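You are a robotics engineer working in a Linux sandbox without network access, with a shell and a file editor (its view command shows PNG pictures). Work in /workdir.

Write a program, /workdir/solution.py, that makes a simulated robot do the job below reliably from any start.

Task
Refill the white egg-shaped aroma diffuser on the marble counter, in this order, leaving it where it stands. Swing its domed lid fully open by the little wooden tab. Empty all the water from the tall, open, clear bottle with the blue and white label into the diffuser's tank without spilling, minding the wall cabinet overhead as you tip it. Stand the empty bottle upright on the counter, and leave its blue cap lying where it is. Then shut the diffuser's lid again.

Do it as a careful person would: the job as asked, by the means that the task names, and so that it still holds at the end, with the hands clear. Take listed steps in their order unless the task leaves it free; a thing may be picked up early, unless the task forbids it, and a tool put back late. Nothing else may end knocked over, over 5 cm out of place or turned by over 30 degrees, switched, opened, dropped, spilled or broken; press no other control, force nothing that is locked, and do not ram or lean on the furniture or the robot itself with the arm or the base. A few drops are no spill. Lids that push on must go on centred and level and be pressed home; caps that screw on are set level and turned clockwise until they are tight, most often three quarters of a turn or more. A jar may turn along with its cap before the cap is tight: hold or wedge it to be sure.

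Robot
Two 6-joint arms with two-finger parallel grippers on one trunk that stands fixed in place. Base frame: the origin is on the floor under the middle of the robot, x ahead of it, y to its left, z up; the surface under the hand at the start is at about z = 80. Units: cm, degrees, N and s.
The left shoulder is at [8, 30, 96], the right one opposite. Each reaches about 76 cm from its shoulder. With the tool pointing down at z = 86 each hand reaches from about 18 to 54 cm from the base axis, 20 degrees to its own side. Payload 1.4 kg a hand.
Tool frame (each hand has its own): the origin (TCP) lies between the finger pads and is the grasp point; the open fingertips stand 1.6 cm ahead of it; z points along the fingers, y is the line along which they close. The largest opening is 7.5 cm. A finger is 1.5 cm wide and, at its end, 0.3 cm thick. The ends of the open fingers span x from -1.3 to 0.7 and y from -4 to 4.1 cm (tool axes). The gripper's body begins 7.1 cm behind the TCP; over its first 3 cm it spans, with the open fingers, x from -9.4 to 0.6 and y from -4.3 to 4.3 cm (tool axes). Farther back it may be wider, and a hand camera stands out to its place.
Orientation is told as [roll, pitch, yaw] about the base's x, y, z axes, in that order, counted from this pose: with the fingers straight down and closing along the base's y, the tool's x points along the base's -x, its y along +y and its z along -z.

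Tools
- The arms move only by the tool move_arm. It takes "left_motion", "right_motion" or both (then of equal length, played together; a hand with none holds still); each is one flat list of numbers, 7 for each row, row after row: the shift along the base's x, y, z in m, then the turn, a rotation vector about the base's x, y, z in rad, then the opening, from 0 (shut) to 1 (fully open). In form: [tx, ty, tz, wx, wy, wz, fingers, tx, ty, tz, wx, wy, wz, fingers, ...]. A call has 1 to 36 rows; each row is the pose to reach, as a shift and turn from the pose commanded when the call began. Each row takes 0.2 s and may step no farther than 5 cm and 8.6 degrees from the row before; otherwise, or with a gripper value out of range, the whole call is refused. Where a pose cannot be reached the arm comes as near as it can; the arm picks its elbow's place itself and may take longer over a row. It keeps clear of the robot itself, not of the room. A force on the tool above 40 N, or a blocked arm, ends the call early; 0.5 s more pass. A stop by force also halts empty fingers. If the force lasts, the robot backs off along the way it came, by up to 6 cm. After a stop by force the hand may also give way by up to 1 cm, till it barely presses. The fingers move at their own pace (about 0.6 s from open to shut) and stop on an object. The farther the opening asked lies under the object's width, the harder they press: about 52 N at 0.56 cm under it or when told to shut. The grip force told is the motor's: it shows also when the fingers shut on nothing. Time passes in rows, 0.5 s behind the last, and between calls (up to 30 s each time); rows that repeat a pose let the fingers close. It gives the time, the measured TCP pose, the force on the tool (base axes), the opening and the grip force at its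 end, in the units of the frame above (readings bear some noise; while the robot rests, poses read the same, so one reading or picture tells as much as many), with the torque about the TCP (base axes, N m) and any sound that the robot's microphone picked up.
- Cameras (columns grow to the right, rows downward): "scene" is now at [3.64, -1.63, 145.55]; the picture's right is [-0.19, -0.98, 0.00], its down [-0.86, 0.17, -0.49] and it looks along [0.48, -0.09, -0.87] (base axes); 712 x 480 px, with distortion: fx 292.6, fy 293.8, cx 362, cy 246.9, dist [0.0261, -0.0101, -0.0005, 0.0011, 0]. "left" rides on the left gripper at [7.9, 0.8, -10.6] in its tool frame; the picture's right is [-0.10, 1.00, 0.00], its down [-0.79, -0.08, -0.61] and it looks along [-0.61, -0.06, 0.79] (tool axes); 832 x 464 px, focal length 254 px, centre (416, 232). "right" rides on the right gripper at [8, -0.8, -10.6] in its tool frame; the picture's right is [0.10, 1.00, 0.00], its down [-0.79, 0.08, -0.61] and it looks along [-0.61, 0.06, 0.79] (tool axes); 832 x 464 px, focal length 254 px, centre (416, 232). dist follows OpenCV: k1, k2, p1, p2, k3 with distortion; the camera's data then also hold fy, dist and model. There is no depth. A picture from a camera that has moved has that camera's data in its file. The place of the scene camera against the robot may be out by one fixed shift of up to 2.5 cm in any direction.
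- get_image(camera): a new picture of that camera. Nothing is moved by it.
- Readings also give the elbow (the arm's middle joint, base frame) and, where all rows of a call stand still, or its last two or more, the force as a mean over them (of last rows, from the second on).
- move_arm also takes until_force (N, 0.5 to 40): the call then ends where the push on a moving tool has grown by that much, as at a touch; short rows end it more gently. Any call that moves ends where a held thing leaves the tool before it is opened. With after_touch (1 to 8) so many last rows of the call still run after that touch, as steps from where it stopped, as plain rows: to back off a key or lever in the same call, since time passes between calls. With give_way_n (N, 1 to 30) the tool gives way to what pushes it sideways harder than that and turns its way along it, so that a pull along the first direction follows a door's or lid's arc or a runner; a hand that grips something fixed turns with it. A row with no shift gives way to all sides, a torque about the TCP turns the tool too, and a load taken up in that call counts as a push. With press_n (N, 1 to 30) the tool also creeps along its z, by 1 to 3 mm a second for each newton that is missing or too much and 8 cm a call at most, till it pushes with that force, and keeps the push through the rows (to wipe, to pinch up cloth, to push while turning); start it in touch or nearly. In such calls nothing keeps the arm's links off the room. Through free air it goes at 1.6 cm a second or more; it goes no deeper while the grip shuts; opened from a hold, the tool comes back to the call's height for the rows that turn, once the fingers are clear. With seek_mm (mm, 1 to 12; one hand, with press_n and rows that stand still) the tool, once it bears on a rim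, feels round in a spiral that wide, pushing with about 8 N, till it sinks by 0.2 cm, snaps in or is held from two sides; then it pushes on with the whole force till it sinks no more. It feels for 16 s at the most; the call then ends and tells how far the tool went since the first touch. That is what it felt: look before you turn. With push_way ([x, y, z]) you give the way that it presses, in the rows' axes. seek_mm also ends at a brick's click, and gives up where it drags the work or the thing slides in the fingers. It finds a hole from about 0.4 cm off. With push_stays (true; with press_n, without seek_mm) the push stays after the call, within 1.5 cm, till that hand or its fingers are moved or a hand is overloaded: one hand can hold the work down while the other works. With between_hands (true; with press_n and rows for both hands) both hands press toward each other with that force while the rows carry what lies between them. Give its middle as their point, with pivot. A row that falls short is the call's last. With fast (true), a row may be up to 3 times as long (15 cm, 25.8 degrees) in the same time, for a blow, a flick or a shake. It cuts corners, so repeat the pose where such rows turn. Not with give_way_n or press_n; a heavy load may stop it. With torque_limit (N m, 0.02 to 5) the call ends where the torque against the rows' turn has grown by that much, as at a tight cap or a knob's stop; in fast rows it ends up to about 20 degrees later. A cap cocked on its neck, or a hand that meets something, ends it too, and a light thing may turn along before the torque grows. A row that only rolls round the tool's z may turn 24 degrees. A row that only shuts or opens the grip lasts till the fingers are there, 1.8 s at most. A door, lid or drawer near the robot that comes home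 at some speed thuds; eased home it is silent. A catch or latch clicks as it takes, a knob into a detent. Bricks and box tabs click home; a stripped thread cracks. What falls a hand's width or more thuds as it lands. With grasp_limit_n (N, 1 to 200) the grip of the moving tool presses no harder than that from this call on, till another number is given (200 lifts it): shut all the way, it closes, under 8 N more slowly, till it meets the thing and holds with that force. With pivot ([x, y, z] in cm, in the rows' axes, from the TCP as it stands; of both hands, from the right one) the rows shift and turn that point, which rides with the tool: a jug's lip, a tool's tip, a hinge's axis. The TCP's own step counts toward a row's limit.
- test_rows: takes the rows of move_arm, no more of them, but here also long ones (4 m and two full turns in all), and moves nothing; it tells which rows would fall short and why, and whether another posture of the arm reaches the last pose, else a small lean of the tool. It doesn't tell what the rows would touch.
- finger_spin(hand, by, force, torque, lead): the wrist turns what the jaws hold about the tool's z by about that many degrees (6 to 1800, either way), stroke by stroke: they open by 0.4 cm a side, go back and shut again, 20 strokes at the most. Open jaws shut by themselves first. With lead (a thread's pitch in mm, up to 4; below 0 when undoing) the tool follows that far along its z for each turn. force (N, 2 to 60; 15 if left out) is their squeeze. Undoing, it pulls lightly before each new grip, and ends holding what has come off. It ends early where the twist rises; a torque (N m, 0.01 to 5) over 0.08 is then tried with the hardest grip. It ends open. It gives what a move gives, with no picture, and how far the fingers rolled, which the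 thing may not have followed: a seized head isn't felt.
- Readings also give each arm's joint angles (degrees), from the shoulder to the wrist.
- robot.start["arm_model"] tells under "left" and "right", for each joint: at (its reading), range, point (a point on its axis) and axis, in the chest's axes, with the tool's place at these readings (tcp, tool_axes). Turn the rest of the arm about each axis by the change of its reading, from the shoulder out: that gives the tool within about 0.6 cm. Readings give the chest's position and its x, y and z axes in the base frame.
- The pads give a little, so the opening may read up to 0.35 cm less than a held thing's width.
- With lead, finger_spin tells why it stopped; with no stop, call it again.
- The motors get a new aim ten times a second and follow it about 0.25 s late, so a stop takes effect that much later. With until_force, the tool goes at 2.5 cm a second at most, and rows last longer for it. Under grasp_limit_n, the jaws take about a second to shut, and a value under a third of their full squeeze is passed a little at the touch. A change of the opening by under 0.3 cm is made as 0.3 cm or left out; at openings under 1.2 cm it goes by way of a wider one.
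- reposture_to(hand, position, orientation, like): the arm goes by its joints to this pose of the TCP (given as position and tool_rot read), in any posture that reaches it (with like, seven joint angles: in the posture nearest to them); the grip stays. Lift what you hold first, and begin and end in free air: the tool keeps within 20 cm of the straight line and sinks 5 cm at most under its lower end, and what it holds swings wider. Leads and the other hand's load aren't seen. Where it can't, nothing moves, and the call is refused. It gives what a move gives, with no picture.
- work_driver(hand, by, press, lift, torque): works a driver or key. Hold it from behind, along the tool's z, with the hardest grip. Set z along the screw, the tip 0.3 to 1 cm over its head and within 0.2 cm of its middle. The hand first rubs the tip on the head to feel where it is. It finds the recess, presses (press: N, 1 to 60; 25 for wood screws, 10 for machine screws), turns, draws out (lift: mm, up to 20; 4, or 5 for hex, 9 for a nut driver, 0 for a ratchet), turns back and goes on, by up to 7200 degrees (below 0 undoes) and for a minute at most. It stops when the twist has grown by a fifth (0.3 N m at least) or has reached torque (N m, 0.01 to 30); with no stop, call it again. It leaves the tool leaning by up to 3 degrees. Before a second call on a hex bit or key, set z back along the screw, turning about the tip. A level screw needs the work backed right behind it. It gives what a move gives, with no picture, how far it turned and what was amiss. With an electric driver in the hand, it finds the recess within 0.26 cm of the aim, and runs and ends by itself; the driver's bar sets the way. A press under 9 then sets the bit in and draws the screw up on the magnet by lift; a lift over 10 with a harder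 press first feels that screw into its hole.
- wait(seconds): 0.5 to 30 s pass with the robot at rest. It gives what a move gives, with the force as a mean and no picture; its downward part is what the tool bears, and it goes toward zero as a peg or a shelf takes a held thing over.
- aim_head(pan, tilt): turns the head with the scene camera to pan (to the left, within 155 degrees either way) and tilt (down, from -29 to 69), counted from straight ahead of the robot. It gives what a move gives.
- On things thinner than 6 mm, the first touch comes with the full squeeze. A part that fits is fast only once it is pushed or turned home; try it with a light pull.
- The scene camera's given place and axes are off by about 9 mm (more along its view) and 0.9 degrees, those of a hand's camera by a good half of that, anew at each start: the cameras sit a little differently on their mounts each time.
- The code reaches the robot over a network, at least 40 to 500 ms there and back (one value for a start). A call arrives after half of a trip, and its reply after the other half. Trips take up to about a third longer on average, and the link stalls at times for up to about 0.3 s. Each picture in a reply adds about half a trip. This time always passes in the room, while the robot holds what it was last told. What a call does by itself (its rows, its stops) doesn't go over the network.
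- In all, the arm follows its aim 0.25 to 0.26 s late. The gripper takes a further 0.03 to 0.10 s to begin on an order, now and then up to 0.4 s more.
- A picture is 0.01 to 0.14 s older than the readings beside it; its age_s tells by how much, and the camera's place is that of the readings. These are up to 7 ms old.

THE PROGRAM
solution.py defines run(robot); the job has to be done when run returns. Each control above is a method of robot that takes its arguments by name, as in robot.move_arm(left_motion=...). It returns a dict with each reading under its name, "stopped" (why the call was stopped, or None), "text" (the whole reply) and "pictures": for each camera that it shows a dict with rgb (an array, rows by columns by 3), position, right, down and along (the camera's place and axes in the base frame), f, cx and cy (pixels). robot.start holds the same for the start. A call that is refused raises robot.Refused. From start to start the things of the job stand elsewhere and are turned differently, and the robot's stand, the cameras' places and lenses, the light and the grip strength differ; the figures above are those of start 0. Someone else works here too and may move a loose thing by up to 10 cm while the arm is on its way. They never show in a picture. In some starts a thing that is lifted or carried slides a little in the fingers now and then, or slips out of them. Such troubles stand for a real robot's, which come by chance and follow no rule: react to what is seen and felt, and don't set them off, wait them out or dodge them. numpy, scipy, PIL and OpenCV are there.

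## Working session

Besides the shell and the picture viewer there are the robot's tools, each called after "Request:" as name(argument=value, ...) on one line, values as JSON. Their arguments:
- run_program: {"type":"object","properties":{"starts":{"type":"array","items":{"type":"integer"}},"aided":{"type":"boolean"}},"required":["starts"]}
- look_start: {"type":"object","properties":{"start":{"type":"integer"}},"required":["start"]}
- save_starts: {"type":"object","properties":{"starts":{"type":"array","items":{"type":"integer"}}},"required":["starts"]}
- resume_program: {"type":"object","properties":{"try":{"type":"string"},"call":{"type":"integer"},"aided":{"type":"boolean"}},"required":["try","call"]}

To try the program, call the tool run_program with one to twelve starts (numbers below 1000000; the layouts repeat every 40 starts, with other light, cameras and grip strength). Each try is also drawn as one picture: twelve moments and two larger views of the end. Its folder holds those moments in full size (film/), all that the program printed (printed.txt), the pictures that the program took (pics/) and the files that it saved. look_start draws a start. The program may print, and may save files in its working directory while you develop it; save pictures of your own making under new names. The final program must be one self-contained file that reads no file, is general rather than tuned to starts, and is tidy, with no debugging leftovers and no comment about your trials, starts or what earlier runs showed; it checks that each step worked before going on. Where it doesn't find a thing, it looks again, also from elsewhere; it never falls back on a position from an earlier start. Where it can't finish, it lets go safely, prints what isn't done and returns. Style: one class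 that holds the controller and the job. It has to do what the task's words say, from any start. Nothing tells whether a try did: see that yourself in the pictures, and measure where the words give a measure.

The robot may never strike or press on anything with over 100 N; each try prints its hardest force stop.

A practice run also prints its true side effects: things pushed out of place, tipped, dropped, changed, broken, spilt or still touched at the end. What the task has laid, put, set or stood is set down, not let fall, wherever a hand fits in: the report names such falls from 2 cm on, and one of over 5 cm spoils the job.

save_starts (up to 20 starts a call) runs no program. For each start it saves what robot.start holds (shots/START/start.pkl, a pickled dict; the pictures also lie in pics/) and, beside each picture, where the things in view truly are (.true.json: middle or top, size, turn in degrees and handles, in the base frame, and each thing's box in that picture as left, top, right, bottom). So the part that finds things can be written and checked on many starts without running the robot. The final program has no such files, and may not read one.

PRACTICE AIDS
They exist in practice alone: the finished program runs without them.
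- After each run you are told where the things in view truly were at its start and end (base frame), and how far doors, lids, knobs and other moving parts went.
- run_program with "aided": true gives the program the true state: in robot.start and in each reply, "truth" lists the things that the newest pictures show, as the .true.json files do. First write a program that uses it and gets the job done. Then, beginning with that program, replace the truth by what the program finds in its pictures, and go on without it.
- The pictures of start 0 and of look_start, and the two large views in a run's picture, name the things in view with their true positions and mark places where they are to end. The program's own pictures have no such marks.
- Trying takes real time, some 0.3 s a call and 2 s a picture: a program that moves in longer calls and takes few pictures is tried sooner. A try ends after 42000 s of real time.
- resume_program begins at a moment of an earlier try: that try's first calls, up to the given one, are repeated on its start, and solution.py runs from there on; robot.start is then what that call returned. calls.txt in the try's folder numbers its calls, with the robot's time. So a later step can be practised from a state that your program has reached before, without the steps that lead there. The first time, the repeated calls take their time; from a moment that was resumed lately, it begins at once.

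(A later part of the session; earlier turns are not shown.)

```bash
cd /workdir && cat src/10_vision.py
```

```text
    # ------------------------------------------------------------------ what is known

    def start_filter(self):
        """Lay out the state with the spread of each entry."""
        spreads = {"head": [1.6] * 3 + [0.6 * DEG] * 3, "wall": [5.0], "lid": [0.1 * DEG],
                   "diffuser": DIFFUSER_SPREAD, "bottle": BOTTLE_SPREAD}
        for hand in HANDS:
            spreads[hand + " joints"] = np.radians([0.7, 1, 1, 2.5, 2, 2.5])
            spreads[hand + " base"] = [1.3] * 3 + [0.7 * DEG] * 2
            spreads[hand + " rest"] = [0.12] * 3 + [0.2 * DEG] * 3
            spreads[hand + " mount"] = [0.4] * 3 + [0.3 * DEG] * 3
        ends = np.cumsum([len(s) for s in spreads.values()])
        self.part = {name: slice(end - len(s), end) for (name, s), end in zip(spreads.items(), ends)}
        self.spread = np.concatenate(list(spreads.values()))
        self.state = np.zeros(len(self.spread))
        self.cov = np.diag(self.spread ** 2)
        for hand in HANDS:
            # However the joints are off, the fingertips stay within millimetres of their reading.
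            slope = self.slopes(lambda x: self.tool(hand, x)[0], self.entries(self.arm_parts(hand)))
            gain = self.cov @ slope.T @ np.linalg.inv(slope @ self.cov @ slope.T + 0.5 ** 2 * np.eye(3))
            self.cov -= gain @ slope @ self.cov

    @staticmethod
    def arm_parts(hand):
        return [hand + " joints", hand + " base", hand + " rest"]

    def entries(self, names):
        return np.concatenate([np.arange(len(self.state))[self.part[name]] for name in names])

    def get(self, name, x=None):
        return (self.state if x is None else x)[self.part[name]]

    def reset(self, name, value, spread):
        """Forget a part of the state and start it anew."""
        part = self.part[name]
        self.state[part] = value
        self.cov[part, :] = self.cov[:, part] = 0
        self.cov[part, part] = np.diag(np.square(spread, dtype=float))

    def loosen(self, name, spread):
        """Allow for a part of the state having changed."""
        self.cov[self.part[name], self.part[name]] += np.diag(np.square(spread, dtype=float))

    def slopes(self, function, entries, x=None):
        x = self.state if x is None else x
        here = function(x)
        slope = np.zeros((len(here), len(x)))
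        for k in entries:
            nudged = x.copy()
            nudged[k] += 1e-4
            slope[:, k] = (function(nudged) - here) * 1e4
        return slope

    def arm(self, hand, q, x=None):
        """Where the arm truly is at the joint readings q."""
        base, rest = self.get(hand + " base", x), self.get(hand + " rest", x)
        arm, lean = forward(hand, q + self.get(hand + " joints", x)), tilted(base[3:])
        for name in ("shoulder", "elbow", "wrist", "knuckle", "tcp"):
            setattr(arm, name, (getattr(arm, name) - ARM_BASE[hand]) @ lean.T + ARM_BASE[hand] + base[:3] + rest[:3])
        arm.axes = turn(rest[3:]) @ lean @ arm.axes
        return arm

    def tool(self, hand, x=None):
        arm = self.arm(hand, self.joints[hand], x)
        return arm.tcp, arm.axes

    def solve(self, hand, tcp, axes):
        """The joint readings at which the tool truly has these poses."""
        base, rest = self.get(hand + " base"), self.get(hand + " rest")
        lean = tilted(base[3:])
        tcp = (tcp - ARM_BASE[hand] - base[:3] - rest[:3]) @ lean + ARM_BASE[hand]
        return inverse(hand, tcp, (turn(rest[3:]) @ lean).T @ axes) - self.get(hand + " joints")

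    def diffuser(self, x=None):
        d = self.get("diffuser", x)
        return d[:3] + COUNTER * UP, tilted(d[3:5]) @ about(2, d[5])

    def lid(self, x=None, angle=None):
        """The frame in which the lid's shape is that of the shut lid."""
        origin, axes = self.diffuser(x)
        swung = axes @ about(1, -(self.get("lid", x)[0] if angle is None else np.asarray(angle)))
        return origin + axes @ HINGE - swung @ HINGE, swung

    def bottle_in_hand(self, x=None):
        b = self.get("bottle", x)
        return b[:3].copy(), self.grip_axes @ tilted(b[3:])

    def bottle(self, x=None):
        """The middle of the bottle's foot, and its axes."""
        if self.holder is None:
            b = self.get("bottle", x)
            return b[:3] + COUNTER * UP, tilted(b[3:])
        tcp, axes = self.tool(self.holder, x)
        foot, held = self.bottle_in_hand(x)
        return tcp + axes @ foot, axes @ held

    def bottle_tilt(self):
        return math.acos(min(self.bottle()[1][2, 2], 1))

    # ------------------------------------------------------------------ pictures

    def view(self, camera, picture=None):
        """A new picture, as channels in which light and colour cast are mere offsets."""
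        picture = picture or self.robot.get_image(camera=camera)["pictures"][camera]
        for hand in {camera, self.holder} & set(HANDS):
            self.age_rest(hand)
        rgb = cv2.GaussianBlur(np.asarray(picture["rgb"], np.float32), (0, 0), 0.7)
        logs = np.log(rgb + 12)
        return SimpleNamespace(
            camera=camera, picture=picture, grey=rgb.mean(2), light=np.log(rgb.mean(2) + 12),
            warmth=logs[..., 0] - logs[..., 2], green=logs[..., 1] - logs[..., 0])

    def camera_pose(self, view, x=None):
        if view.camera == "scene":
            p, error = view.picture, self.get("head", x)
            return p["position"] + error[:3], np.column_stack([p["right"], p["down"], p["along"]]) @ turn(error[3:])
        tcp, axes = self.tool(view.camera, x)
        error = self.get(view.camera + " mount", x)
        return tcp + axes @ (CAMERA_PLACE[view.camera] + error[:3]), axes @ turn(error[3:]) @ CAMERA_AXES[view.camera]

    @staticmethod
    def project(view, pose, points):
        p = view.picture
        local = (points - pose[0]) @ pose[1]
        depth = np.maximum(local[..., 2], 0.5)
        x, y = local[..., 0] / depth, local[..., 1] / depth
        if "dist" in p:
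            k1, k2, p1, p2, k3 = p["dist"]
            rr = np.minimum(x * x + y * y, 3.0)
            gain = 1 + rr * (k1 + rr * (k2 + rr * k3))
            x, y = (x * gain + 2 * p1 * x * y + p2 * (rr + 2 * x * x), y * gain + p1 * (rr + 2 * y * y) + 2 * p2 * x * y)
        return np.stack([p["f"] * x + p["cx"], p.get("fy", p["f"]) * y + p["cy"]], -1)

    @staticmethod
    def sample(channel, pixels):
        return map_coordinates(channel, [pixels[..., 1], pixels[..., 0]], order=1, mode="nearest")

    @staticmethod
    def in_picture(view, pixels, border=3):
        rows, columns = view.grey.shape
        return ((pixels >= border) & (pixels < [columns - border, rows - border])).all(-1)

    @staticmethod
    def depth_inside(corners, pixels):
        """How far pixels lie inside the convex hull of some corners."""
        hull = cv2.convexHull(np.clip(corners, -5000, 5000).astype(np.float32))[:, 0].astype(float)
        along = unit(np.roll(hull, -1, 0) - hull)
        offset = pixels[:, None] - hull
        return (along[:, 0] * offset[..., 1] - along[:, 1] * offset[..., 0]).min(1)

    def frames(self, view, x=None):
        """The pose of each thing that has outlines."""
        frames = {"diffuser": self.diffuser(x), "lid": self.lid(x), "bottle": self.bottle(x),
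                  "wall": (np.array([self.get("wall", x)[0], 0, COUNTER]), np.eye(3))}
        if view.camera != "scene":
            frames["fingers"] = self.tool(view.camera, x)
        return frames

    def silhouette(self, view, pose, frame, corners, spacing):
        """Points and directions, in a thing's own frame, round the outline of a convex part of it."""
        world = corners @ frame[1].T + frame[0]
        if ((world - pose[0]) @ pose[1][:, 2]).min() < 1:
            return np.zeros((0, 3)), np.zeros((0, 3))
        pixels = self.project(view, pose, world).astype(np.float32)
        first = cv2.convexHull(pixels, returnPoints=False).ravel()
        second = np.roll(first, -1)
        lengths = np.linalg.norm(pixels[second] - pixels[first], axis=1)
        reach = np.r_[0, np.cumsum(lengths)]
        count = int(np.clip(reach[-1] / spacing, 8, 110))
        at = (np.arange(count) + 0.5) * reach[-1] / count
        k = np.searchsorted(reach, at) - 1
        step = corners[second[k]] - corners[first[k]]
        return corners[first[k]] + step * ((at - reach[k]) / lengths[k])[:, None], unit(step)

    def outlines(self, view, things, x=None):
        """The outline points that the picture should show of these things."""
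        pose, frames, found = self.camera_pose(view, x), self.frames(view, x), []

        def pixels_of(frame, points):
            return self.project(view, pose, points @ frames[frame][1].T + frames[frame][0])

        def add(name, frame, points, directions, kind, keep=True):
            keep = np.broadcast_to(keep, len(points))
            found.append((np.full(keep.sum(), name), np.full(keep.sum(), frame), points[keep], directions[keep],
                          np.broadcast_to(kind, len(points))[keep]))

        if "diffuser" in things:
            foot, body, dome = revolve(FOOT_PROFILE[1:]), revolve(BODY_PROFILE), revolve(DOME_PROFILE)
            tab = TAB_MIDDLE + TAB_HALF * np.array([[i, j, k] for i in (-1, 1) for j in (-1, 1) for k in (-1, 1)])
            hulls = {"foot": pixels_of("diffuser", foot), "body": pixels_of("diffuser", body),
                     "dome": pixels_of("lid", dome), "tab": pixels_of("lid", tab)}
            points, directions = self.silhouette(view, pose, frames["diffuser"], foot, 5)
            add("foot", "diffuser", points, directions, COOLER,
                self.depth_inside(hulls["body"], pixels_of("diffuser", points)) < -3)
            for name, other, frame, corners in (("body", "dome", "diffuser", body), ("dome", "body", "lid", dome)):
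                points, directions = self.silhouette(view, pose, frames[frame], corners, 5)
                pixels = pixels_of(frame, points)
                on_wood = self.depth_inside(hulls["foot"], pixels)
                add(name, frame, points, directions, np.where(on_wood > 0, WARMER, ANY_EDGE),
                    (np.abs(on_wood) > 2) & (self.depth_inside(hulls[other], pixels) < -1)
                    & (self.depth_inside(hulls["tab"], pixels) < -4))
            points, directions = self.silhouette(view, pose, frames["lid"], tab, 2.5)
            add("tab", "lid", points, directions, COOLER,
                self.depth_inside(hulls["foot"], pixels_of("lid", points))
                < np.maximum(self.depth_inside(hulls["body"], pixels_of("lid", points)), -2))
        if "bottle" in things:
            eye = (pose[0] - frames["bottle"][0]) @ frames["bottle"][1]
            for name, radius, height, kind in (("band", BOTTLE_RADIUS, BAND_LOW, COOLER),
                                               ("band", BOTTLE_RADIUS, BAND_HIGH, WARMER),
                                               ("line", BOTTLE_RADIUS, LABEL_TOP, BLUE_LINE),
                                               ("ring", NECK_RADIUS, NECK_RING, BLUE_LINE)):
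                points = circle(radius, height, 24 if name == "ring" else 48)
                outward = unit(points * [1, 1, 0])
                facing = (outward * unit(eye - points)).sum(1)
                seen = facing > 0.15 if name == "band" else (facing > 0.1) | (eye[2] > height + 3)
                add(name, "bottle", points, np.cross(UP, outward), kind, seen)
            label = np.vstack([circle(BOTTLE_RADIUS, BAND_LOW, 48), circle(BOTTLE_RADIUS, LABEL_TOP, 48)])
            points, directions = self.silhouette(view, pose, frames["bottle"], label, 6)
            add("label", "bottle", points, directions, ANY_EDGE, np.abs(directions[:, 2]) > 0.9)
        if "wall" in things:
            points = np.array([[0, y, TILE_HEIGHT] for y in np.arange(-40, 50, 2.5)])
            add("tiles", "wall", points, np.tile([0.0, 1, 0], (len(points), 1)), TILE_EDGE)
        if "fingers" in things and view.camera != "scene":
            at = np.r_[np.linspace(0.1, 0.9, 7), 1.5, 2.5, np.linspace(3.2, 3.85, 4), np.linspace(4.1, 4.9, 7)]
            at = at[at > 2] if self.width[view.camera] < 2.5 else at
            k = at.astype(int)
            for side in (1, -1):
                corners = (FINGER_OUTLINE + [0, self.width[view.camera] / 2, 0]) * [1, side, 1]
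                step = corners[k + 1] - corners[k]
                add("fingers", "fingers", corners[k] + step * (at - k)[:, None], side * unit(step), BRIGHTER)
        name, frame, point, direction, kind = (np.concatenate(column) for column in zip(*found))
        model = SimpleNamespace(name=name, frame=frame, point=point, direction=direction, kind=kind)
        keep = self.visible(view, pose, frames, model, x)
        return SimpleNamespace(**{key: value[keep] for key, value in vars(model).items()})

    @staticmethod
    def placed(frames, model, ahead=0.0):
        world = model.point + ahead * model.direction
        for name, (origin, axes) in frames.items():
            mine = model.frame == name
            world[mine] = world[mine] @ axes.T + origin
        return world

    def visible(self, view, pose, frames, model, x):
        """Which outline points neither a thing nor an arm hides."""
        world = self.placed(frames, model)
        pixels = self.project(view, pose, world)
        keep = ((world - pose[0]) @ pose[1][:, 2] > 2) & self.in_picture(view, pixels, -40)
        distance = np.linalg.norm(pose[0] - world, axis=1)
        sight = unit(pose[0] - world)
        steps = np.minimum(np.r_[0.4, 0.8, 1.4, np.arange(2.2, 70, 1.6)], distance[:, None])
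        ray = world[:, None] + steps[..., None] * sight[:, None]
        local = {name: (ray - origin) @ axes for name, (origin, axes) in frames.items()}
        for frame, profile in (("diffuser", BODY_PROFILE), ("diffuser", FOOT_PROFILE), ("lid", DOME_PROFILE)):
            keep &= profile_distance(profile, local[frame]).min(1) > -0.12
        keep &= (profile_distance(BOTTLE_PROFILE, local["bottle"]).min(1) > 0.2) | (model.frame == "bottle")
        for hand in HANDS:
            if hand == view.camera:
                tcp, axes = frames["fingers"]
                for corners in [PALM_HULL] + [(FINGER_HULL + [0, self.width[hand] / 2, 0]) * [1, s, 1] for s in (1, -1)]:
                    inside = self.depth_inside(self.project(view, pose, corners @ axes.T + tcp), pixels)
                    keep &= (inside < -4) | (model.frame == "fingers") | ((world - tcp) @ axes[:, 0] > 1.5)
            else:
                centres, radii = self.spheres(self.arm(hand, self.joints[hand], x), self.width[hand])
                offset = centres - world[:, None]
                along = np.clip((offset * sight[:, None]).sum(-1), 0, distance[:, None])
                miss = np.linalg.norm(offset - along[..., None] * sight[:, None], axis=-1)
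                keep &= (miss > np.maximum(radii, 0.8)).all(1) | (model.frame == "fingers")
        return keep

    def drawn(self, view, model, x, ahead=0.0):
< truncated lines 272-322 >
...= tries + self.random.normal(size=tries.shape) * np.minimum(1.3, width / sizes)
            tries[:len(best)] = best
            at = np.rint(pixels + (tries @ moves.T).reshape(len(tries), -1, 2)).astype(int)
            u, v = np.clip(at[..., 0], 0, columns - 1), np.clip(at[..., 1], 0, rows - 1)
            strength = np.where(model.kind == BLUE_LINE, valley[v, u],
                                sign * (across[v, u] * normals[:, 0] + down[v, u] * normals[:, 1]))
            score = (np.clip(strength, -0.15, 0.4) * self.in_picture(view, at)).sum(1) - 0.25 * (tries ** 2).sum(1)
            best = tries[np.argsort(-score)[:12]]
        return self.state + root @ modes.T @ best[0]

    def fit(self, view, things):
        """Fit the outlines of some things to a picture. Returns the new state, and how much of each outline was found."""
        if view.camera == "scene":
            names = ["head"]
        else:
            names = self.arm_parts(view.camera) + [view.camera + " mount"]
            things = tuple(things) + ("fingers",)
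        if self.holder not in (None, view.camera):
            names += self.arm_parts(self.holder)
        entries = self.entries(names + [name for name in ("diffuser", "bottle", "wall") if name in things] + ["lid"])
        x, information = self.rough_fit(view, things, entries), np.linalg.inv(self.cov)
        unsure = view.camera != "scene" and np.diag(self.cov)[self.part[view.camera + " mount"]][1] > 0.04
        for reach in (6, 6, 5, 4, 3, 2.5, 2.5):
            model = self.outlines(view, things, x)
            pixels, normals = self.normals(view, model, x)
            shift, found = self.find_edges(view, model, pixels, normals, reach)
            scale = np.full(len(shift), reach / 3.5)
            if unsure and reach > 4:
                fingers = model.kind == BRIGHTER
                far_shift, far_found = self.find_edges(view, model, pixels, normals, 20)
                shift[fingers], found[fingers], scale[fingers] = far_shift[fingers], far_found[fingers], 6
            slope = self.slopes(lambda y: (self.drawn(view, model, y) * normals).sum(1), entries, x)
            trust = found / np.where(model.kind == ANY_EDGE, 2.2, 1.2) ** 2
            step = np.zeros(len(x))
            for _ in range(4):
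                weight = trust / (1 + ((shift - slope @ step) / scale) ** 2)
                total = information + slope.T @ (slope * weight[:, None])
                step = np.linalg.solve(total, slope.T @ (weight * shift) - information @ (x - self.state))
            x = x + step
        good = found & (np.abs(shift - slope @ step) < 1.3)
        due = self.in_picture(view, pixels) & ((model.kind != ANY_EDGE) | good)
        groups = {"diffuser": np.isin(model.frame, ("diffuser", "lid")), "bottle": model.frame == "bottle", "tab": model.name == "tab"}
        return SimpleNamespace(state=x, cov=np.linalg.inv(total), model=model, good=good,
                               found={name: int((good & mine).sum()) for name, mine in groups.items()},
                               due={name: int((due & mine).sum()) for name, mine in groups.items()})

    @staticmethod
    def shows(fit, name):
        return fit.found[name] >= max(20, 0.55 * fit.due[name])

    def hides(self, view, name):
        """Whether too little of a thing could show in a picture to tell if it is there."""
        model = self.outlines(view, (name,))
        return (self.in_picture(view, self.drawn(view, model, self.state)) & (model.kind != ANY_EDGE) & (model.name != "tab")).sum() < 20

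    def track(self, view, name):
        """Whether a picture shows a thing about where it is expected; if so, the filter learns from the picture."""
        things, kept = ("diffuser", "bottle", "wall"), self.cov.copy()
        fit = self.fit(view, things)
        if fit.found[name] < 0.85 * fit.due[name] and not self.hides(view, name):
            self.loosen(name, NUDGE[name] if name == "diffuser" or not self.holder else SLIP)
            nudged = self.fit(view, things)
            if nudged.found[name] > 1.12 * fit.found[name] + 5:
                fit = nudged
        self.note("track", view, name, fit)
        self.state, self.cov = (fit.state, fit.cov) if self.shows(fit, name) else (self.state, kept)
        return self.shows(fit, name)

    def age_rest(self, hand):
        """What the arm's model leaves unexplained holds only near the posture where it was seen."""
        keep = math.exp(-np.sum(((self.joints[hand] - self.pictured_at[hand]) / (40 * DEG)) ** 2)) * 0.95
        part = self.part[hand + " rest"]
        self.state[part] *= keep
        self.cov[part, :] *= keep
        self.cov[:, part] *= keep
        self.loosen(hand + " rest", self.spread[part] * math.sqrt(1 - keep ** 2))
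        self.pictured_at[hand] = self.joints[hand].copy()

    # ------------------------------------------------------------------ searching the counter

    def search_counter(self, view, score):
        """The place on the counter that scores best; score gets a function that reads rings round each place."""
        pose = self.camera_pose(view)
        places = np.stack(np.meshgrid(np.arange(20, 82, 0.6), np.arange(-48, 30, 0.6)), -1).reshape(-1, 2)
        facing = np.arctan2(*(pose[0][:2] - places).T[::-1])

        def ring(channel, radius, height, span=65, count=9):
            a = facing[:, None] + np.radians(np.linspace(-span, span, count))
            points = np.stack([places[:, :1] + radius * np.cos(a), places[:, 1:] + radius * np.sin(a),
                               np.full(a.shape, COUNTER + height)], -1)
            return self.sample(channel, self.project(view, pose, points))

        return places[np.argmax(score(ring))]

    def search_diffuser(self, view):
        """Look for a wooden band under a plain white body."""
        def score(ring):
            wood = ring(view.warmth, 6.0, 2.4, 80, 11)
            white = [ring(view.warmth, r, z) for r, z in ((5.5, 5.5), (5.2, 8.3), (4.8, 10.2))]
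            light = np.hstack([ring(view.light, r, z) for r, z in ((5.5, 5.5), (5.2, 8.3), (4.8, 10.2))])
            inner = np.clip(wood - ring(view.warmth, 5.4, 5.8, 60, 11), 0, 0.7).mean(1)
            outer = np.clip(wood - ring(view.warmth, 7.6, 0, 80, 11), 0, 0.7).mean(1)
            neutral = np.median(view.warmth[view.light > np.median(view.light)])
            plain = np.clip(np.abs(np.hstack(white) - neutral), 0, 0.5).mean(1)
            dark = np.clip(np.median(view.light) - light, 0, 0.5).mean(1)
            return np.minimum(inner, outer) + 0.5 * (inner + outer) - plain - dark
        return self.search_counter(view, score)

    def search_bottle(self, view):
        """Look for a blue band, a blue line and a blue ring over one another."""
        valley = cv2.GaussianBlur(view.warmth, (0, 0), 3.0) - view.warmth

        def score(ring):
            band = ring(view.warmth, BOTTLE_RADIUS, (BAND_LOW + BAND_HIGH) / 2)
            above, below = ring(view.warmth, BOTTLE_RADIUS, 6.5), ring(view.warmth, BOTTLE_RADIUS + 1, 0)
            stripe = np.clip(np.minimum(above, below) - band, 0, 0.5).mean(1)
            line = np.clip(ring(valley, BOTTLE_RADIUS, LABEL_TOP, 165, 12), -0.1, 0.15).mean(1)
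            neck = np.clip(ring(valley, NECK_RADIUS, NECK_RING, 165, 12), -0.1, 0.3).mean(1)
            return stripe + line + 1.5 * neck
        return self.search_counter(view, score)

    def tab_strength(self, view, origins, axes):
        """How much the picture shows a small wooden patch where each of these lid frames has its tab."""
        pose = self.camera_pose(view)
        offsets = np.array([[0.3, 0, 0], [0.3, 0.6, 0], [0.3, -0.6, 0]])
        world = origins[..., None, :] + np.einsum("...ij,kj->...ki", axes, TAB_MIDDLE + offsets)
        pixels = self.project(view, pose, world)
        size = view.picture["f"] * 2.3 / np.linalg.norm(world[:, 0] - pose[0], axis=1)
        around = self.sample(view.warmth, pixels[:, :1] + size[:, None, None] * circle(1, 0, 12)[:, :2])
        patch = self.sample(view.warmth, pixels).mean(1)
        return (patch - np.sort(around, 1)[:, -4]) * self.in_picture(view, pixels[:, 0])

    def lid_follows(self, views, angle, way):
        """Take the lid to be at an angle, unless the pictures show its tab well short of that."""
        angles = np.radians(np.arange(-2, 110, 2))
        strength = sum(np.clip(self.tab_strength(view, *self.lid(angle=angles)), 0, 0.6) for view in views)
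        behind = way * (angle - angles) > 14 * DEG
        self.note("behind", angle, angles, strength)
        follows = strength[behind].max(initial=0) < max(0.25, 2 * strength[~behind].max())
        self.reset("lid", angle if follows else angles[np.argmax(strength)], [3 * DEG])
        return follows

    def search_lid(self, views, yaws, angles):
        """Of some headings of the diffuser and angles of its lid, the pair that puts the tab where the pictures have it."""
        pairs = grid(yaws, angles).reshape(-1, 2)
        upright = tilted(self.get("diffuser")[3:5]) @ about(2, pairs[:, 0])
        swung = upright @ about(1, -pairs[:, 1])
        origins = self.diffuser()[0] + upright @ HINGE - swung @ HINGE
        strength = sum(np.clip(self.tab_strength(view, origins, swung), 0, 0.6) for view in views)
        self.note("lid search", pairs, strength)
        return pairs[np.argmax(strength)]

    def search_walls(self, view):
        """Find how far ahead the green tiles stand, and the side wall near which they end."""
        pose, xs, ys = self.camera_pose(view), np.arange(55, 105, 0.4), np.arange(-75, -30, 0.5)

        def green(x, y, heights):
            return self.sample(view.green, self.project(view, pose, grid(x, y, COUNTER + np.array(heights))))

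        across = np.arange(-30, 30, 2.0)
        below, above, lowest = np.moveaxis(green(xs, across, [TILE_HEIGHT - 1, TILE_HEIGHT + 1, 1.5]), -1, 0)
        best = np.argmax(np.median(below - above, 1) + np.median(lowest - green(xs - 1.5, across, [0])[..., 0], 1))
        self.reset("wall", xs[best], [1.5])
        tiled = green([xs[best]], ys, [11, 12, 13])[0].mean(1) > np.median(0.8 * below[best] + 0.2 * above[best])
        self.side_wall = ys[np.argmax(np.r_[tiled[:-2] & tiled[1:-1] & tiled[2:], True])] - 3

    def search_socket(self, view):
        """Where along the wall the white socket plate is set in the warm paint."""
        ys = np.arange(-40, 45, 0.5)
        points = grid(self.get("wall"), ys, COUNTER + SOCKET_HEIGHT + np.array([2.5, 3.5]))[0]
        white = self.sample(view.light - 2 * view.warmth, self.project(view, self.camera_pose(view), points)).mean(1)
        runs = np.convolve(white, np.ones(24), "valid")
        return ys[np.argmax(runs[24:-24] - np.maximum(runs[:-48], runs[48:])) + 36]

    def search(self, view, name):
        """Search a picture for the diffuser or the bottle, and believe the find only if the outlines fit."""
        kept = self.state.copy(), self.cov.copy()
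        if name == "bottle":
            self.reset("bottle", [*self.search_bottle(view), 0, 0, 0], BOTTLE_SPREAD)
        else:
            self.reset("diffuser", [*self.search_diffuser(view), 0, 0, 0, 0], DIFFUSER_SPREAD)
            self.get("diffuser")[5] = self.search_lid([view], np.radians(np.arange(-180, 180, 2)), self.get("lid"))[0]
        fit = self.fit(view, (name,))
        self.note("search", view, name, fit)
        self.state, self.cov = (fit.state, fit.cov) if self.shows(fit, name) else kept
        return self.shows(fit, name)

    # ------------------------------------------------------------------ mapping what else stands about

    def covered(self, view, pose):
        """The pixels that the arms, the diffuser and the bottle fill."""
        frames = self.frames(view)
        hulls = [revolve(profile + [0.5, 0]) @ frames[name][1].T + frames[name][0] for name, profile in
                 (("diffuser", FOOT_PROFILE), ("diffuser", BODY_PROFILE), ("lid", DOME_PROFILE + [0.8, 0.3]), ("bottle", BOTTLE_PROFILE))]
        corners = unit(grid(*[[-1, -0.4, 0.4, 1]] * 3).reshape(-1, 3))
        for hand in HANDS:
            centres, radii = self.spheres(self.arm(hand, self.joints[hand]), self.width[hand])
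            hulls += [centre + corners * (radius + 0.8) for centre, radius in zip(centres, radii)]
        mask = np.zeros(view.grey.shape, np.uint8)
        for hull in hulls:
            if ((hull - pose[0]) @ pose[1][:, 2]).min() > 2:
                cv2.fillConvexPoly(mask, cv2.convexHull(self.project(view, pose, hull).astype(np.int32)), 1)
        return mask > 0

    def map_clutter(self, views):
        """Carve away the space in which any picture shows bare marble or wall; what is left stands on the counter."""
        cells, wall = grid(*map(np.arange, MAP_SIZE)) + MAP_CORNER, self.get("wall")[0]
        x, y = cells[..., 0, 0], cells[..., 0, 1]
        counter = (x > wall - COUNTER_DEPTH + 2) & (x < wall - 4) & (y > self.side_wall + 2)
        free, strange = cells[..., 2] > COUNTER + TALLEST, np.zeros_like(counter)
        for view in views:
            pose = self.camera_pose(view)
            pixels = self.project(view, pose, cells)
            shown = self.in_picture(view, pixels) & ((cells - pose[0]) @ pose[1][:, 2] > 2)
            u, v = np.moveaxis(np.rint(pixels).astype(int) * shown[..., None], -1, 0)
            shown &= ~self.covered(view, pose)[v, u]
            marble = counter & shown[..., 0]
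            light, warmth, green = (cv2.medianBlur(channel, 5) - np.median(channel[v[marble, 0], u[marble, 0]])
                                    for channel in (view.light, view.warmth, view.green))
            tiles = (np.abs(green - 0.13) < 0.09) & (np.abs(warmth + 0.13) < 0.09) & (light > -0.6)
            odd = (light < -1.0) | ~tiles & ((warmth + 1.7 * green > 0.04) | (warmth < -0.12))
            size = 2 * round(150 / np.linalg.norm(pose[0] - self.diffuser()[0])) + 1
            odd = cv2.morphologyEx(odd.astype(np.uint8), cv2.MORPH_OPEN, np.ones((size, size)))
            odd = cv2.morphologyEx(odd, cv2.MORPH_CLOSE, np.ones((2 * size + 1, 2 * size + 1)))
            self.note("mask", view, odd)
            free |= shown & (cv2.dilate(odd, np.ones((3, 3)))[v, u] == 0)
            strange |= marble & (odd[v[..., 0], u[..., 0]] > 0)
        for origin, radius in ((self.diffuser()[0], 9), (self.bottle()[0], 5)):
            strange &= np.hypot(x - origin[0], y - origin[1]) > radius
        heights = np.logical_and.accumulate(~free, axis=2).sum(2) * strange
        # Tall things may end in thin or white tops that the pictures don't set off.
        heights = np.where(heights > 11, np.minimum(heights + 7, TALLEST), heights)
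        self.note("map", heights)
        plugs = box_distance([wall, self.search_socket(views[0]), COUNTER + SOCKET_HEIGHT], PLUGS_HALF, cells) < 0
        self.clutter = distance_transform_edt((cells[..., 2] >= COUNTER + heights[..., None]) & ~plugs) - 0.5
```

```bash
cd /workdir && sed -n 270,324p src/10_vision.py; cat src/20_motion.py src/30_plan.py
```

```text
    def drawn(self, view, model, x, ahead=0.0):
        return self.project(view, self.camera_pose(view, x), self.placed(self.frames(view, x), model, ahead))

    def normals(self, view, model, x):
        pixels = self.drawn(view, model, x)
        along = unit(self.drawn(view, model, x, 0.02) - pixels)
        return pixels, np.column_stack([along[:, 1], -along[:, 0]])

    def find_edges(self, view, model, pixels, normals, reach):
        """For each outline point, how far along its normal its kind of edge lies, and whether there is one."""
        offsets = np.arange(-reach, reach + 0.01, 0.5)
        line = pixels[:, None] + normals[:, None] * offsets[:, None]

        def at(channel, shift):
            return self.sample(channel, line + shift * normals[:, None])

        warmer = at(view.warmth, 1.2) - at(view.warmth, -1.2)
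        strength = np.choose(model.kind[:, None], [
            -warmer, warmer, (at(view.warmth, -3) + at(view.warmth, 3)) / 2 - at(view.warmth, 0),
            2 * np.abs(at(view.light, 1) - at(view.light, -1)) + np.abs(warmer),
            3 * np.abs(at(view.green, 1.2) - at(view.green, -1.2)),
            (at(view.grey, 1) - at(view.grey, -1)) / 150 * (at(view.grey, -3) < 110)])
        rows = np.arange(len(pixels))
        best = np.clip(np.argmax(strength * (1 - 0.3 * (offsets / reach) ** 2), 1), 1, len(offsets) - 2)
        before, peak, after = (strength[rows, best + k] for k in (-1, 0, 1))
        curve = np.minimum(before - 2 * peak + after, -1e-6)
        shift = offsets[best] + 0.5 * np.clip(0.5 * (before - after) / curve, -1, 1)
        found = (peak > np.where(model.kind == BLUE_LINE, 0.08, 0.13)) & (peak >= 0.97 * np.maximum(before, after))
        return shift, found & self.in_picture(view, line[rows, best])

    def rough_fit(self, view, things, entries):
        """Search the filter's widest doubts for the state whose coloured outlines fall on coloured edges."""
        model = self.outlines(view, things)
        use = model.kind <= BLUE_LINE
        if use.sum() < 10:
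            return self.state.copy()
        model = SimpleNamespace(**{key: value[use] for key, value in vars(model).items()})
        pixels, normals = self.normals(view, model, self.state)
        values, vectors = np.linalg.eigh(self.cov)
        root = vectors * np.sqrt(np.maximum(values, 0))
        slope = self.slopes(lambda x: self.drawn(view, model, x).ravel(), entries) @ root
        _, sizes, modes = np.linalg.svd(slope, full_matrices=False)
        sizes, modes = sizes[:8] / math.sqrt(len(pixels)), modes[:8]
        moves, sign = slope @ modes.T, np.where(model.kind == COOLER, -1, 1)
        rows, columns = view.grey.shape
        best = np.zeros((1, len(modes)))
        for blur, width in ((5.0, 60.0), (3.5, 8.0), (2.0, 3.5), (1.5, 2.0)):
            smooth = cv2.GaussianBlur(view.warmth, (0, 0), blur)
            across, down = (cv2.Sobel(smooth, -1, i, 1 - i) * blur / 3.2 for i in (1, 0))
            valley = (cv2.GaussianBlur(view.warmth, (0, 0), 2.5 * blur) - smooth) * blur
            tries = best[self.random.integers(len(best), size=2000)]
            tries = tries + self.random.normal(size=tries.shape) * np.minimum(1.3, width / sizes)
            tries[:len(best)] = best
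            at = np.rint(pixels + (tries @ moves.T).reshape(len(tries), -1, 2)).astype(int)

    # ------------------------------------------------------------------ moving

    def read(self, reply):
        for hand in HANDS:
            axes = Rotation.from_euler("xyz", reply[hand + "_tool_rot"], degrees=True).as_matrix() @ TOOL_DOWN
            told = np.radians(np.delete(reply[hand + "_joint angles"], 2))
            exact = inverse(hand, np.array(reply[hand + "_position"]), axes)
            self.joints[hand] = exact if np.abs(exact - told).max() < 0.25 * DEG else told
            self.width[hand] = reply[hand + "_gripper_width"]
            self.force[hand] = np.array(reply[hand + "_contact_force"])

    def send(self, hand, path, **options):
        """Command a row for each posture; tell whether all of them ran."""
        while len(path):
            start, aim = forward(hand, self.command[hand]), forward(hand, path)
            turns = turn_vector(aim.axes @ start.axes.T)
            count = min(36, np.argmax(np.r_[np.linalg.norm(turns, axis=1), math.pi] > 110 * DEG))
            rows = np.column_stack([(aim.tcp - start.tcp) / 100, turns, np.full(len(path), self.opening[hand] / FULL_OPENING)])
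            reply = self.robot.move_arm(**{hand + "_motion": rows[:count].ravel().tolist()}, **options)
            self.read(reply)
            if reply["stopped"] or "out of reach" in reply["text"]:
                self.command[hand] = self.joints[hand].copy()
                return False
            self.command[hand], path = path[count - 1], path[count:]
        return True

    def lead(self, hand, postures):
        """Go through some postures, one a row, leading each joint by its sag and its friction."""
        lead, rows = self.command[hand] - self.sag[hand] - self.joints[hand], []
        for posture, step in zip(postures, np.diff(postures, axis=0, prepend=self.joints[hand][None])):
            lead = np.clip(lead + 4 * step, -friction(posture), friction(posture))
            rows.append(posture + self.sag[hand] + lead)
        if not self.send(hand, np.array([(self.command[hand] + rows[0]) / 2] + rows)):
            self.give_way(hand)

    def give_way(self, hand):
        """Take the push off an arm that something holds back, and remember where that was."""
        self.stops[hand].append(self.joints[hand].copy())
        self.sag[hand] = np.zeros(6)
        self.send(hand, np.linspace(self.command[hand], self.joints[hand], 5)[1:])
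        raise Trouble(f"the {hand} arm was held back on its way")

    def follow(self, hand, path, speed=15.0):
        """Go through some postures at up to that many cm a second."""
        path = np.vstack([self.joints[hand], path])
        path = along(path, np.linspace(0, 1, 20 * len(path) - 19))
        arm = forward(hand, path)
        turns = np.linalg.norm(turn_vector(arm.axes[1:] @ arm.axes[:-1].transpose(0, 2, 1)), axis=1)
        steps = np.maximum(np.linalg.norm(np.diff(arm.tcp, axis=0), axis=1), turns * 28)
        reach = np.r_[0, np.cumsum(steps + 1e-9)]
        count = math.ceil(reach[-1] / (0.2 * speed)) + 2
        pace = np.minimum(np.minimum(np.arange(count), np.arange(count)[::-1]) + 1, 3)
        self.lead(hand, along(path, np.interp(np.cumsum(pace) / pace.sum() * reach[-1], reach, np.linspace(0, 1, len(path)))))

    @staticmethod
    def apart(hand, one, another):
        return np.linalg.norm(forward(hand, one).tcp - forward(hand, another).tcp)

    def miss(self, hand, goal):
        return self.apart(hand, goal, self.joints[hand])

    def settle(self, hand, goal, tolerance=0.2):
        """Correct a hand in free air till its readings show a posture."""
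        for _ in range(3):
            if self.miss(hand, goal) < tolerance and np.abs(goal - self.joints[hand]).max() < 1.5 * DEG:
                return
            self.note_sag(hand)
            self.follow(hand, goal, 4.0)

    def note_sag(self, hand, limit=3.5):
        """Put what friction can't explain of the joints' lag down to the load, up to a limit in cm."""
        q = self.joints[hand]
        self.sag[hand] = np.clip(self.sag[hand], self.command[hand] - q - friction(q), self.command[hand] - q + friction(q))
        if self.miss(hand, q + self.sag[hand]) > limit:
            self.give_way(hand)

    def push(self, hand, path, tries):
        """Follow a short path against a resistance, pushing harder as long as the hand stays behind."""
        goal = forward(hand, path[-1]).tcp
        way = unit(goal - forward(hand, path[0]).tcp)
        for _ in range(tries):
            self.follow(hand, path, 4.0)
            path = path[-1:]
            self.note("push", hand, 0, path[0])
            if (goal - forward(hand, self.joints[hand]).tcp) @ way < 0.8:
                break
            self.note_sag(hand, 6.0)
        self.sag[hand] = np.zeros(6)

    def grip(self, hand, opening, **options):
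        if opening != self.opening[hand]:
            self.opening[hand] = opening
            self.send(hand, np.tile(self.command[hand], (4, 1)), **options)

    # ------------------------------------------------------------------ clearance

    @staticmethod
    def spheres(arm, width, held=None):
        """Centres and radii of balls that together hold the arm, its hand and a bottle in it."""
        finger = FINGER_BALLS + [0, width / 2, 0, 0]
        balls = np.vstack([np.stack([finger, finger * [1, -1, 1, 1]], 1).reshape(-1, 4), HAND_BALLS])
        if held is not None:
            balls = np.vstack([balls, np.column_stack([held[0] + BOTTLE_BALLS[:, :3] @ held[1].T, BOTTLE_BALLS[:, 3]])])
        links = [(arm.knuckle + 4.5 * arm.motor, 3.5), (arm.knuckle + 7.5 * arm.motor, 3.8), (arm.elbow, 6.5),
                 (arm.wrist + 1.2 * arm.motor, 5.1), ((arm.wrist + arm.knuckle) / 2 + 2 * arm.motor, 3.5)]
        links += [(arm.elbow + (arm.wrist - arm.elbow) * t + 2.5 * (1 - t) * UP, 4.6) for t in (0.25, 0.45, 0.65, 0.85)]
        centres = [arm.tcp[..., None, :] + balls[:, :3] @ np.swapaxes(arm.axes, -1, -2),
                   np.stack([centre for centre, _ in links], -2)]
        return np.concatenate(centres, -2), np.r_[balls[:, 3], [radius for _, radius in links]]

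    def from_clutter(self, points):
        cells = np.moveaxis(points - MAP_CORNER, -1, 0)
        return map_coordinates(self.clutter, cells, order=1, mode="nearest")

    def from_diffuser(self, points, angle=None):
        (origin, axes), (lid_origin, lid_axes) = self.diffuser(), self.lid(angle=angle)
        body, lid = (points - origin) @ axes, (points - lid_origin) @ lid_axes
        return np.minimum.reduce([profile_distance(FOOT_PROFILE, body), profile_distance(BODY_PROFILE, body),
                                  profile_distance(DOME_PROFILE, lid), box_distance(TAB_MIDDLE, TAB_HALF, lid)])

    def gaps(self, hand, q, width=None, held=None, bottle=True, swinging=None, angle=None):
        """How clear the arm is of everything in each of these postures.

        held is the pose in the hand of a bottle yet to be taken; bottle=False leaves the bottle out;
        swinging is the lid's angle while the fingertips work at it; angle is that of a lid they must clear.
        """
        held = self.bottle_in_hand() if held is None and bottle and self.holder == hand else held
        centres, radii = self.spheres(self.arm(hand, q), self.opening[hand] if width is None else width, held)
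        wall, tips = self.get("wall")[0], np.arange(len(radii)) < TIP_BALLS
        other = self.arm(OTHER[hand], self.joints[OTHER[hand]])
        cabinet = np.array([wall, 0, COUNTER + CABINET_HEIGHT + 40]), np.array([CABINET_DEPTH + 1, 90, 41])
        distances = [centres[..., 2] - COUNTER + 0.8, centres[..., 1] - self.side_wall,
                     wall - centres[..., 0] + np.where(tips, 1.5, -0.3), box_distance(*cabinet, centres),
                     *(box_distance(*box, np.abs(centres)) for box in TRUNK), self.from_clutter(centres),
                     np.linalg.norm(centres - (other.knuckle + other.tcp) / 2, axis=-1) - 13]
        if swinging is None:
            distances.append(self.from_diffuser(centres, angle))
        else:
            distances.append(self.from_diffuser(centres, swinging) + 0.6 + 9 * tips)
        if bottle and held is None:
            foot, axes = self.bottle()
            distances.append(profile_distance(BOTTLE_PROFILE, (centres - foot) @ axes))
        return (np.minimum.reduce(distances) - radii).min(-1)

    def wariness(self, hand, q):
        """A cost for coming near the postures in which the arm has been stopped."""
        return sum(12 * np.exp(-(((q - stop) / (15 * DEG)) ** 2).sum(-1)) for stop in self.stops[hand])

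    def strain(self, hand, q, **case):
        """The cost of postures: how near they come to things and to the ends of the joints."""
        cost = shortfall(joint_room(q), 6 * DEG) + self.wariness(hand, q)
        able = cost < 1000
        cost[able] += shortfall(self.gaps(hand, q[able], **case) - 0.5, 2.0, 1.6)
        return cost

    def route(self, hand, start, goal, spread, postures=lambda q: q):
        """Postures from start to goal, by way of two points chosen for a short and clear path."""
        ends = np.array([start, goal])
        floor = min(0.8, self.gaps(hand, postures(ends)).min() - 0.3)
        for attempt in range(4):
            vias, width = along(ends, [1 / 3, 2 / 3]), np.array([spread, spread]) * (1 + 0.4 * attempt)
            for turn_of_search in range(9):
                tries = vias + width * self.random.normal(size=(200, 2, len(start)))
                tries[0] = vias
                lines = np.concatenate([np.tile(ends[:1], (200, 1, 1)), tries, np.tile(ends[1:], (200, 1, 1))], 1)
                q = postures(along(lines, np.linspace(0, 1, 31)))
                arm, gaps, room = forward(hand, q), self.gaps(hand, q), joint_room(q)
                steps = sum(np.linalg.norm(np.diff(p, axis=1), axis=-1) for p in (arm.tcp, arm.knuckle, 8 * q))
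                worry = (1 + np.maximum(3 - gaps, 0) ** 2 + 60 * np.maximum(floor + 0.4 - gaps, 0)
                         + 600 * np.maximum(DEG - room, 0) + self.wariness(hand, q))
                order = np.argsort(((steps + 1) * np.maximum(worry[:, 1:], worry[:, :-1])).sum(1))
                vias, width = tries[order[0]], 0.3 * width + 0.6 * tries[order[:15]].std(0)
                if turn_of_search == 0 and order[0] == 0 and gaps[0].min() > 3:
                    break
            q = postures(along(lines[order[0]], np.linspace(0, 1, 61)))
            if self.gaps(hand, q).min() > floor and joint_room(q).min() > min(0, joint_room(q[[0, -1]]).min() - 0.001):
                return q
        raise Trouble(f"no clear way for the {hand} arm")

    # ------------------------------------------------------------------ planning for the lid

    def on_tab(self, axes, angle, way):
        """For each set of tool axes, the TCP at which the shut fingertips bear on the tab, and how doubtful that is.

        way is 1 for the tab's underside and -1 for its top.
        """
        origin, lid_axes = self.lid(angle=angle)
        points = (FINGERTIP_POINTS - FINGERTIP) @ np.swapaxes(lid_axes.T @ axes, -1, -2)
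        tip = np.tile(TAB_MIDDLE, (len(points), 1))

        def top(slack):
            outside = np.maximum(points[..., 0] + tip[:, :1] - TAB_MIDDLE[0] - TAB_HALF[0], np.abs(points[..., 1]) - TAB_HALF[1])
            return (way * points[..., 2] - 3 * np.maximum(outside - slack, 0)).max(1)

        for _ in range(4):
            tip[:, 2] = TAB_MIDDLE[2] - way * (TAB_HALF[2] + top(0))
            placed = points + tip[:, None]
            gap = profile_distance(DOME_PROFILE, placed).min(1)
            if angle < 20 * DEG:
                below = (placed - HINGE) @ about(1, -angle).T + HINGE
                gap = np.minimum(gap, profile_distance(BODY_PROFILE, below).min(1))
            tip[:, 0] = np.clip(tip[:, 0] + 0.15 - gap, 4.4, 7.0)
        doubt = top(0.15) - top(-0.6) + 3 * np.maximum(0.05 - gap, 0)
        return origin + tip @ lid_axes.T - axes @ FINGERTIP, doubt

    def swing_costs(self, hand, axes, angle, way, bottle):
        """What it costs to push the tab, at one angle of the lid, with each of some sets of tool axes."""
        origin, lid_axes = self.lid(angle=angle)
        rough = self.solve(hand, origin + lid_axes @ (TAB_MIDDLE + [0.2, 0, -0.5 * way]) - axes @ FINGERTIP, axes)
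        able = (joint_room(rough) > -3 * DEG) & (way * axes[:, :, 2] @ lid_axes[:, 2] > -0.8)
        costs = np.full(len(axes), 2000.0)
        if able.any():
            tcp, doubt = self.on_tab(axes[able], angle, way)
            costs[able] = (3 * doubt ** 2 + 1000 * (doubt > 2.2) + (np.linalg.norm(tcp - ARM_BASE[hand], axis=1) / 70) ** 3
                           + self.strain(hand, self.solve(hand, tcp, axes[able]), width=0, swinging=angle, bottle=bottle))
        return costs

    def plan_swing(self, start, end, bottle=True):
        """The hand, and its turn at each of the lid's angles, that best push the tab from start to end."""
        way, plans = np.sign(end - start), []
        angles = np.linspace(start, end, math.ceil(abs(end - start) / (10.6 * DEG)) + 1)
        choices = np.radians(grid(np.arange(-72, 89, 8), np.arange(-16, 65, 8), np.arange(-108, 109, 12)))
        axes = tool_axes(*choices.reshape(-1, 3).T)
        for hand in HANDS:
            layers = np.array([self.swing_costs(hand, axes, angle, way, bottle) for angle in angles])
            cells, cost = cheapest_path(layers.reshape((-1,) + choices.shape[:-1]), [0.4, 0.4, 0.15])
            plans.append((cost, hand, choices[tuple(cells.T)]))
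        cost, hand, turns = min(plans)
        turns = smoothed(turns, lambda turns: np.mean(
            [self.swing_costs(hand, tool_axes(*one[:, None]), angle, way, bottle) for one, angle in zip(turns, angles)]))
        return SimpleNamespace(hand=hand, way=way, angles=angles, turns=turns, cost=cost)

    def swing_postures(self, plan, angles, leads=0.0):
        """The postures of a swing at these angles of the lid, with the fingertips that far ahead of the touch."""
        postures = []
        for angle, lead in np.broadcast(angles, leads):
            at = np.clip((angle - plan.angles[0]) / (plan.angles[-1] - plan.angles[0]), 0, 1)
            axes = tool_axes(*along(plan.turns, [at]).T)
            tcp = self.on_tab(axes, angle, plan.way)[0] + lead * plan.way * self.lid(angle=angle)[1][:, 2]
            postures.append(self.solve(plan.hand, tcp, axes)[0])
        return np.array(postures)

    def way_out(self, hand, q, length=5.0):
        """The straight shift on which the fingers best get clear of the diffuser and the standing bottle."""
        arm, lengths = self.arm(hand, q), np.linspace(0, length, 9)[1:]
        shifts = unit(self.random.normal(size=(500, 1, 3))) * lengths[:, None]
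        fingers = FINGERTIP_POINTS + np.sign(FINGERTIP_POINTS) * [0, self.opening[hand] / 2, 0]
        points = arm.tcp + fingers @ arm.axes.T + shifts[..., None, :]
        foot, axes = self.bottle()
        free = np.minimum(self.from_diffuser(points), profile_distance(BOTTLE_PROFILE, (points - foot) @ axes)).min(-1)
        strain = self.strain(hand, self.solve(hand, arm.tcp + shifts, arm.axes), swinging=self.get("lid")[0], bottle=False)
        return shifts[np.argmax((free / (lengths + 0.6)).min(1) - 0.06 * strain.mean(1)), -1]

    def shifted(self, hand, q, shift, shares):
        """Postures at some shares of a straight shift of the tool."""
        arm = self.arm(hand, q)
        return self.solve(hand, arm.tcp + np.multiply.outer(shares, shift), arm.axes)

    # ------------------------------------------------------------------ planning for the bottle

    @staticmethod
    def held_by(grip):
        """The bottle's foot and axes in the hand that has taken it in one of the GRIPS."""
        axes = tool_axes(0, grip[0], 0).T
        return axes @ [0, 0, -grip[1]], axes

    def holding(self, hand, held, foot, axes):
        """The postures that give a held bottle these poses."""
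        tool = axes @ held[1].T
        return self.solve(hand, foot - rotate(tool, held[0]), tool)

    def beside(self, hand, held, foot, approach, share):
        """The postures that lie that share of an approach (heading, length, rise) short of holding an upright bottle."""
        share, axes = np.asarray(share)[..., None], about(2, approach[..., 0])
        shift = share ** 2 * approach[..., 2:] * UP - share * approach[..., 1:2] * axes[..., 0]
        return self.holding(hand, held, foot + shift, axes)

    def standing_costs(self, hand, held, places):
        """For each place on the counter, the cost and approach of the best way to take or leave the bottle there."""
        approaches = np.array([[heading * DEG, *way] for heading in range(-100, 101, 8) for way in APPROACHES])
        feet = np.column_stack([places, np.full(len(places), COUNTER)])[:, None]
        cost = sum(self.strain(hand, self.beside(hand, held, feet + lift * UP, approaches, share), width=FULL_OPENING, bottle=False)
                   for share, lift in ((0, 0), (0.5, 0), (1, 0), (0, LIFT)))
        cost += 0.5 * (self.beside(hand, held, feet, approaches, 0)[..., 4] - math.pi / 2) ** 2 + 0.7 * approaches[:, 2]
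        return cost.min(1), approaches[cost.argmin(1)]

    def pour_postures(self, hand, held, stages, choices):
        """Postures at rows of POUR, for choices of heading, way of tipping from it, extra height and shift aside."""
        tilt, short, height = np.moveaxis(stages, -1, 0)
        heading, side, extra, aside = np.moveaxis(choices, -1, 0)
        toward = about(2, heading + side)
        tipped = toward @ about(1, tilt)
        origin, axes = self.diffuser()
        # The stream carries the farther, the longer it falls.
        offset = np.stack([-short * np.sqrt(1 + extra / height), aside, height + extra], -1)
        lip = origin + axes @ (BODY_PROFILE[-1, 1] * UP) + rotate(toward, offset)
        return self.holding(hand, held, lip - tipped @ LIP, tipped @ about(2, -side))

    def plan_pour(self, hand, held):
        """The best way for this hand to tip the bottle over the open tank."""
        def costs(stage, choices):
            risk = 0.9 * choices[..., 2] + 1.2 * choices[..., 3] ** 2 + 0.8 * np.cos(choices[..., 1]) ** 2
            return risk * (1 if stage[0] > 75 * DEG else 0.1) + self.strain(
                hand, self.pour_postures(hand, held, stage, choices), width=2 * BOTTLE_RADIUS, held=held, angle=LID_OPEN)

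        choices = grid(np.radians(np.arange(-80, 81, 10)), np.radians(np.arange(-100, 101, 10)),
                       [0, 1, 2.2, 4, 6], [-1.6, -0.8, 0, 0.8, 1.6])
        cells, cost = cheapest_path(np.array([costs(stage, choices) for stage in POUR]), [0.4, 0.4, 0.1, 0.2])
        path = smoothed(choices[tuple(cells.T)], lambda path: np.mean([costs(stage, one[None]) for stage, one in zip(POUR, path)]))
        return SimpleNamespace(choices=path, cost=cost)
```

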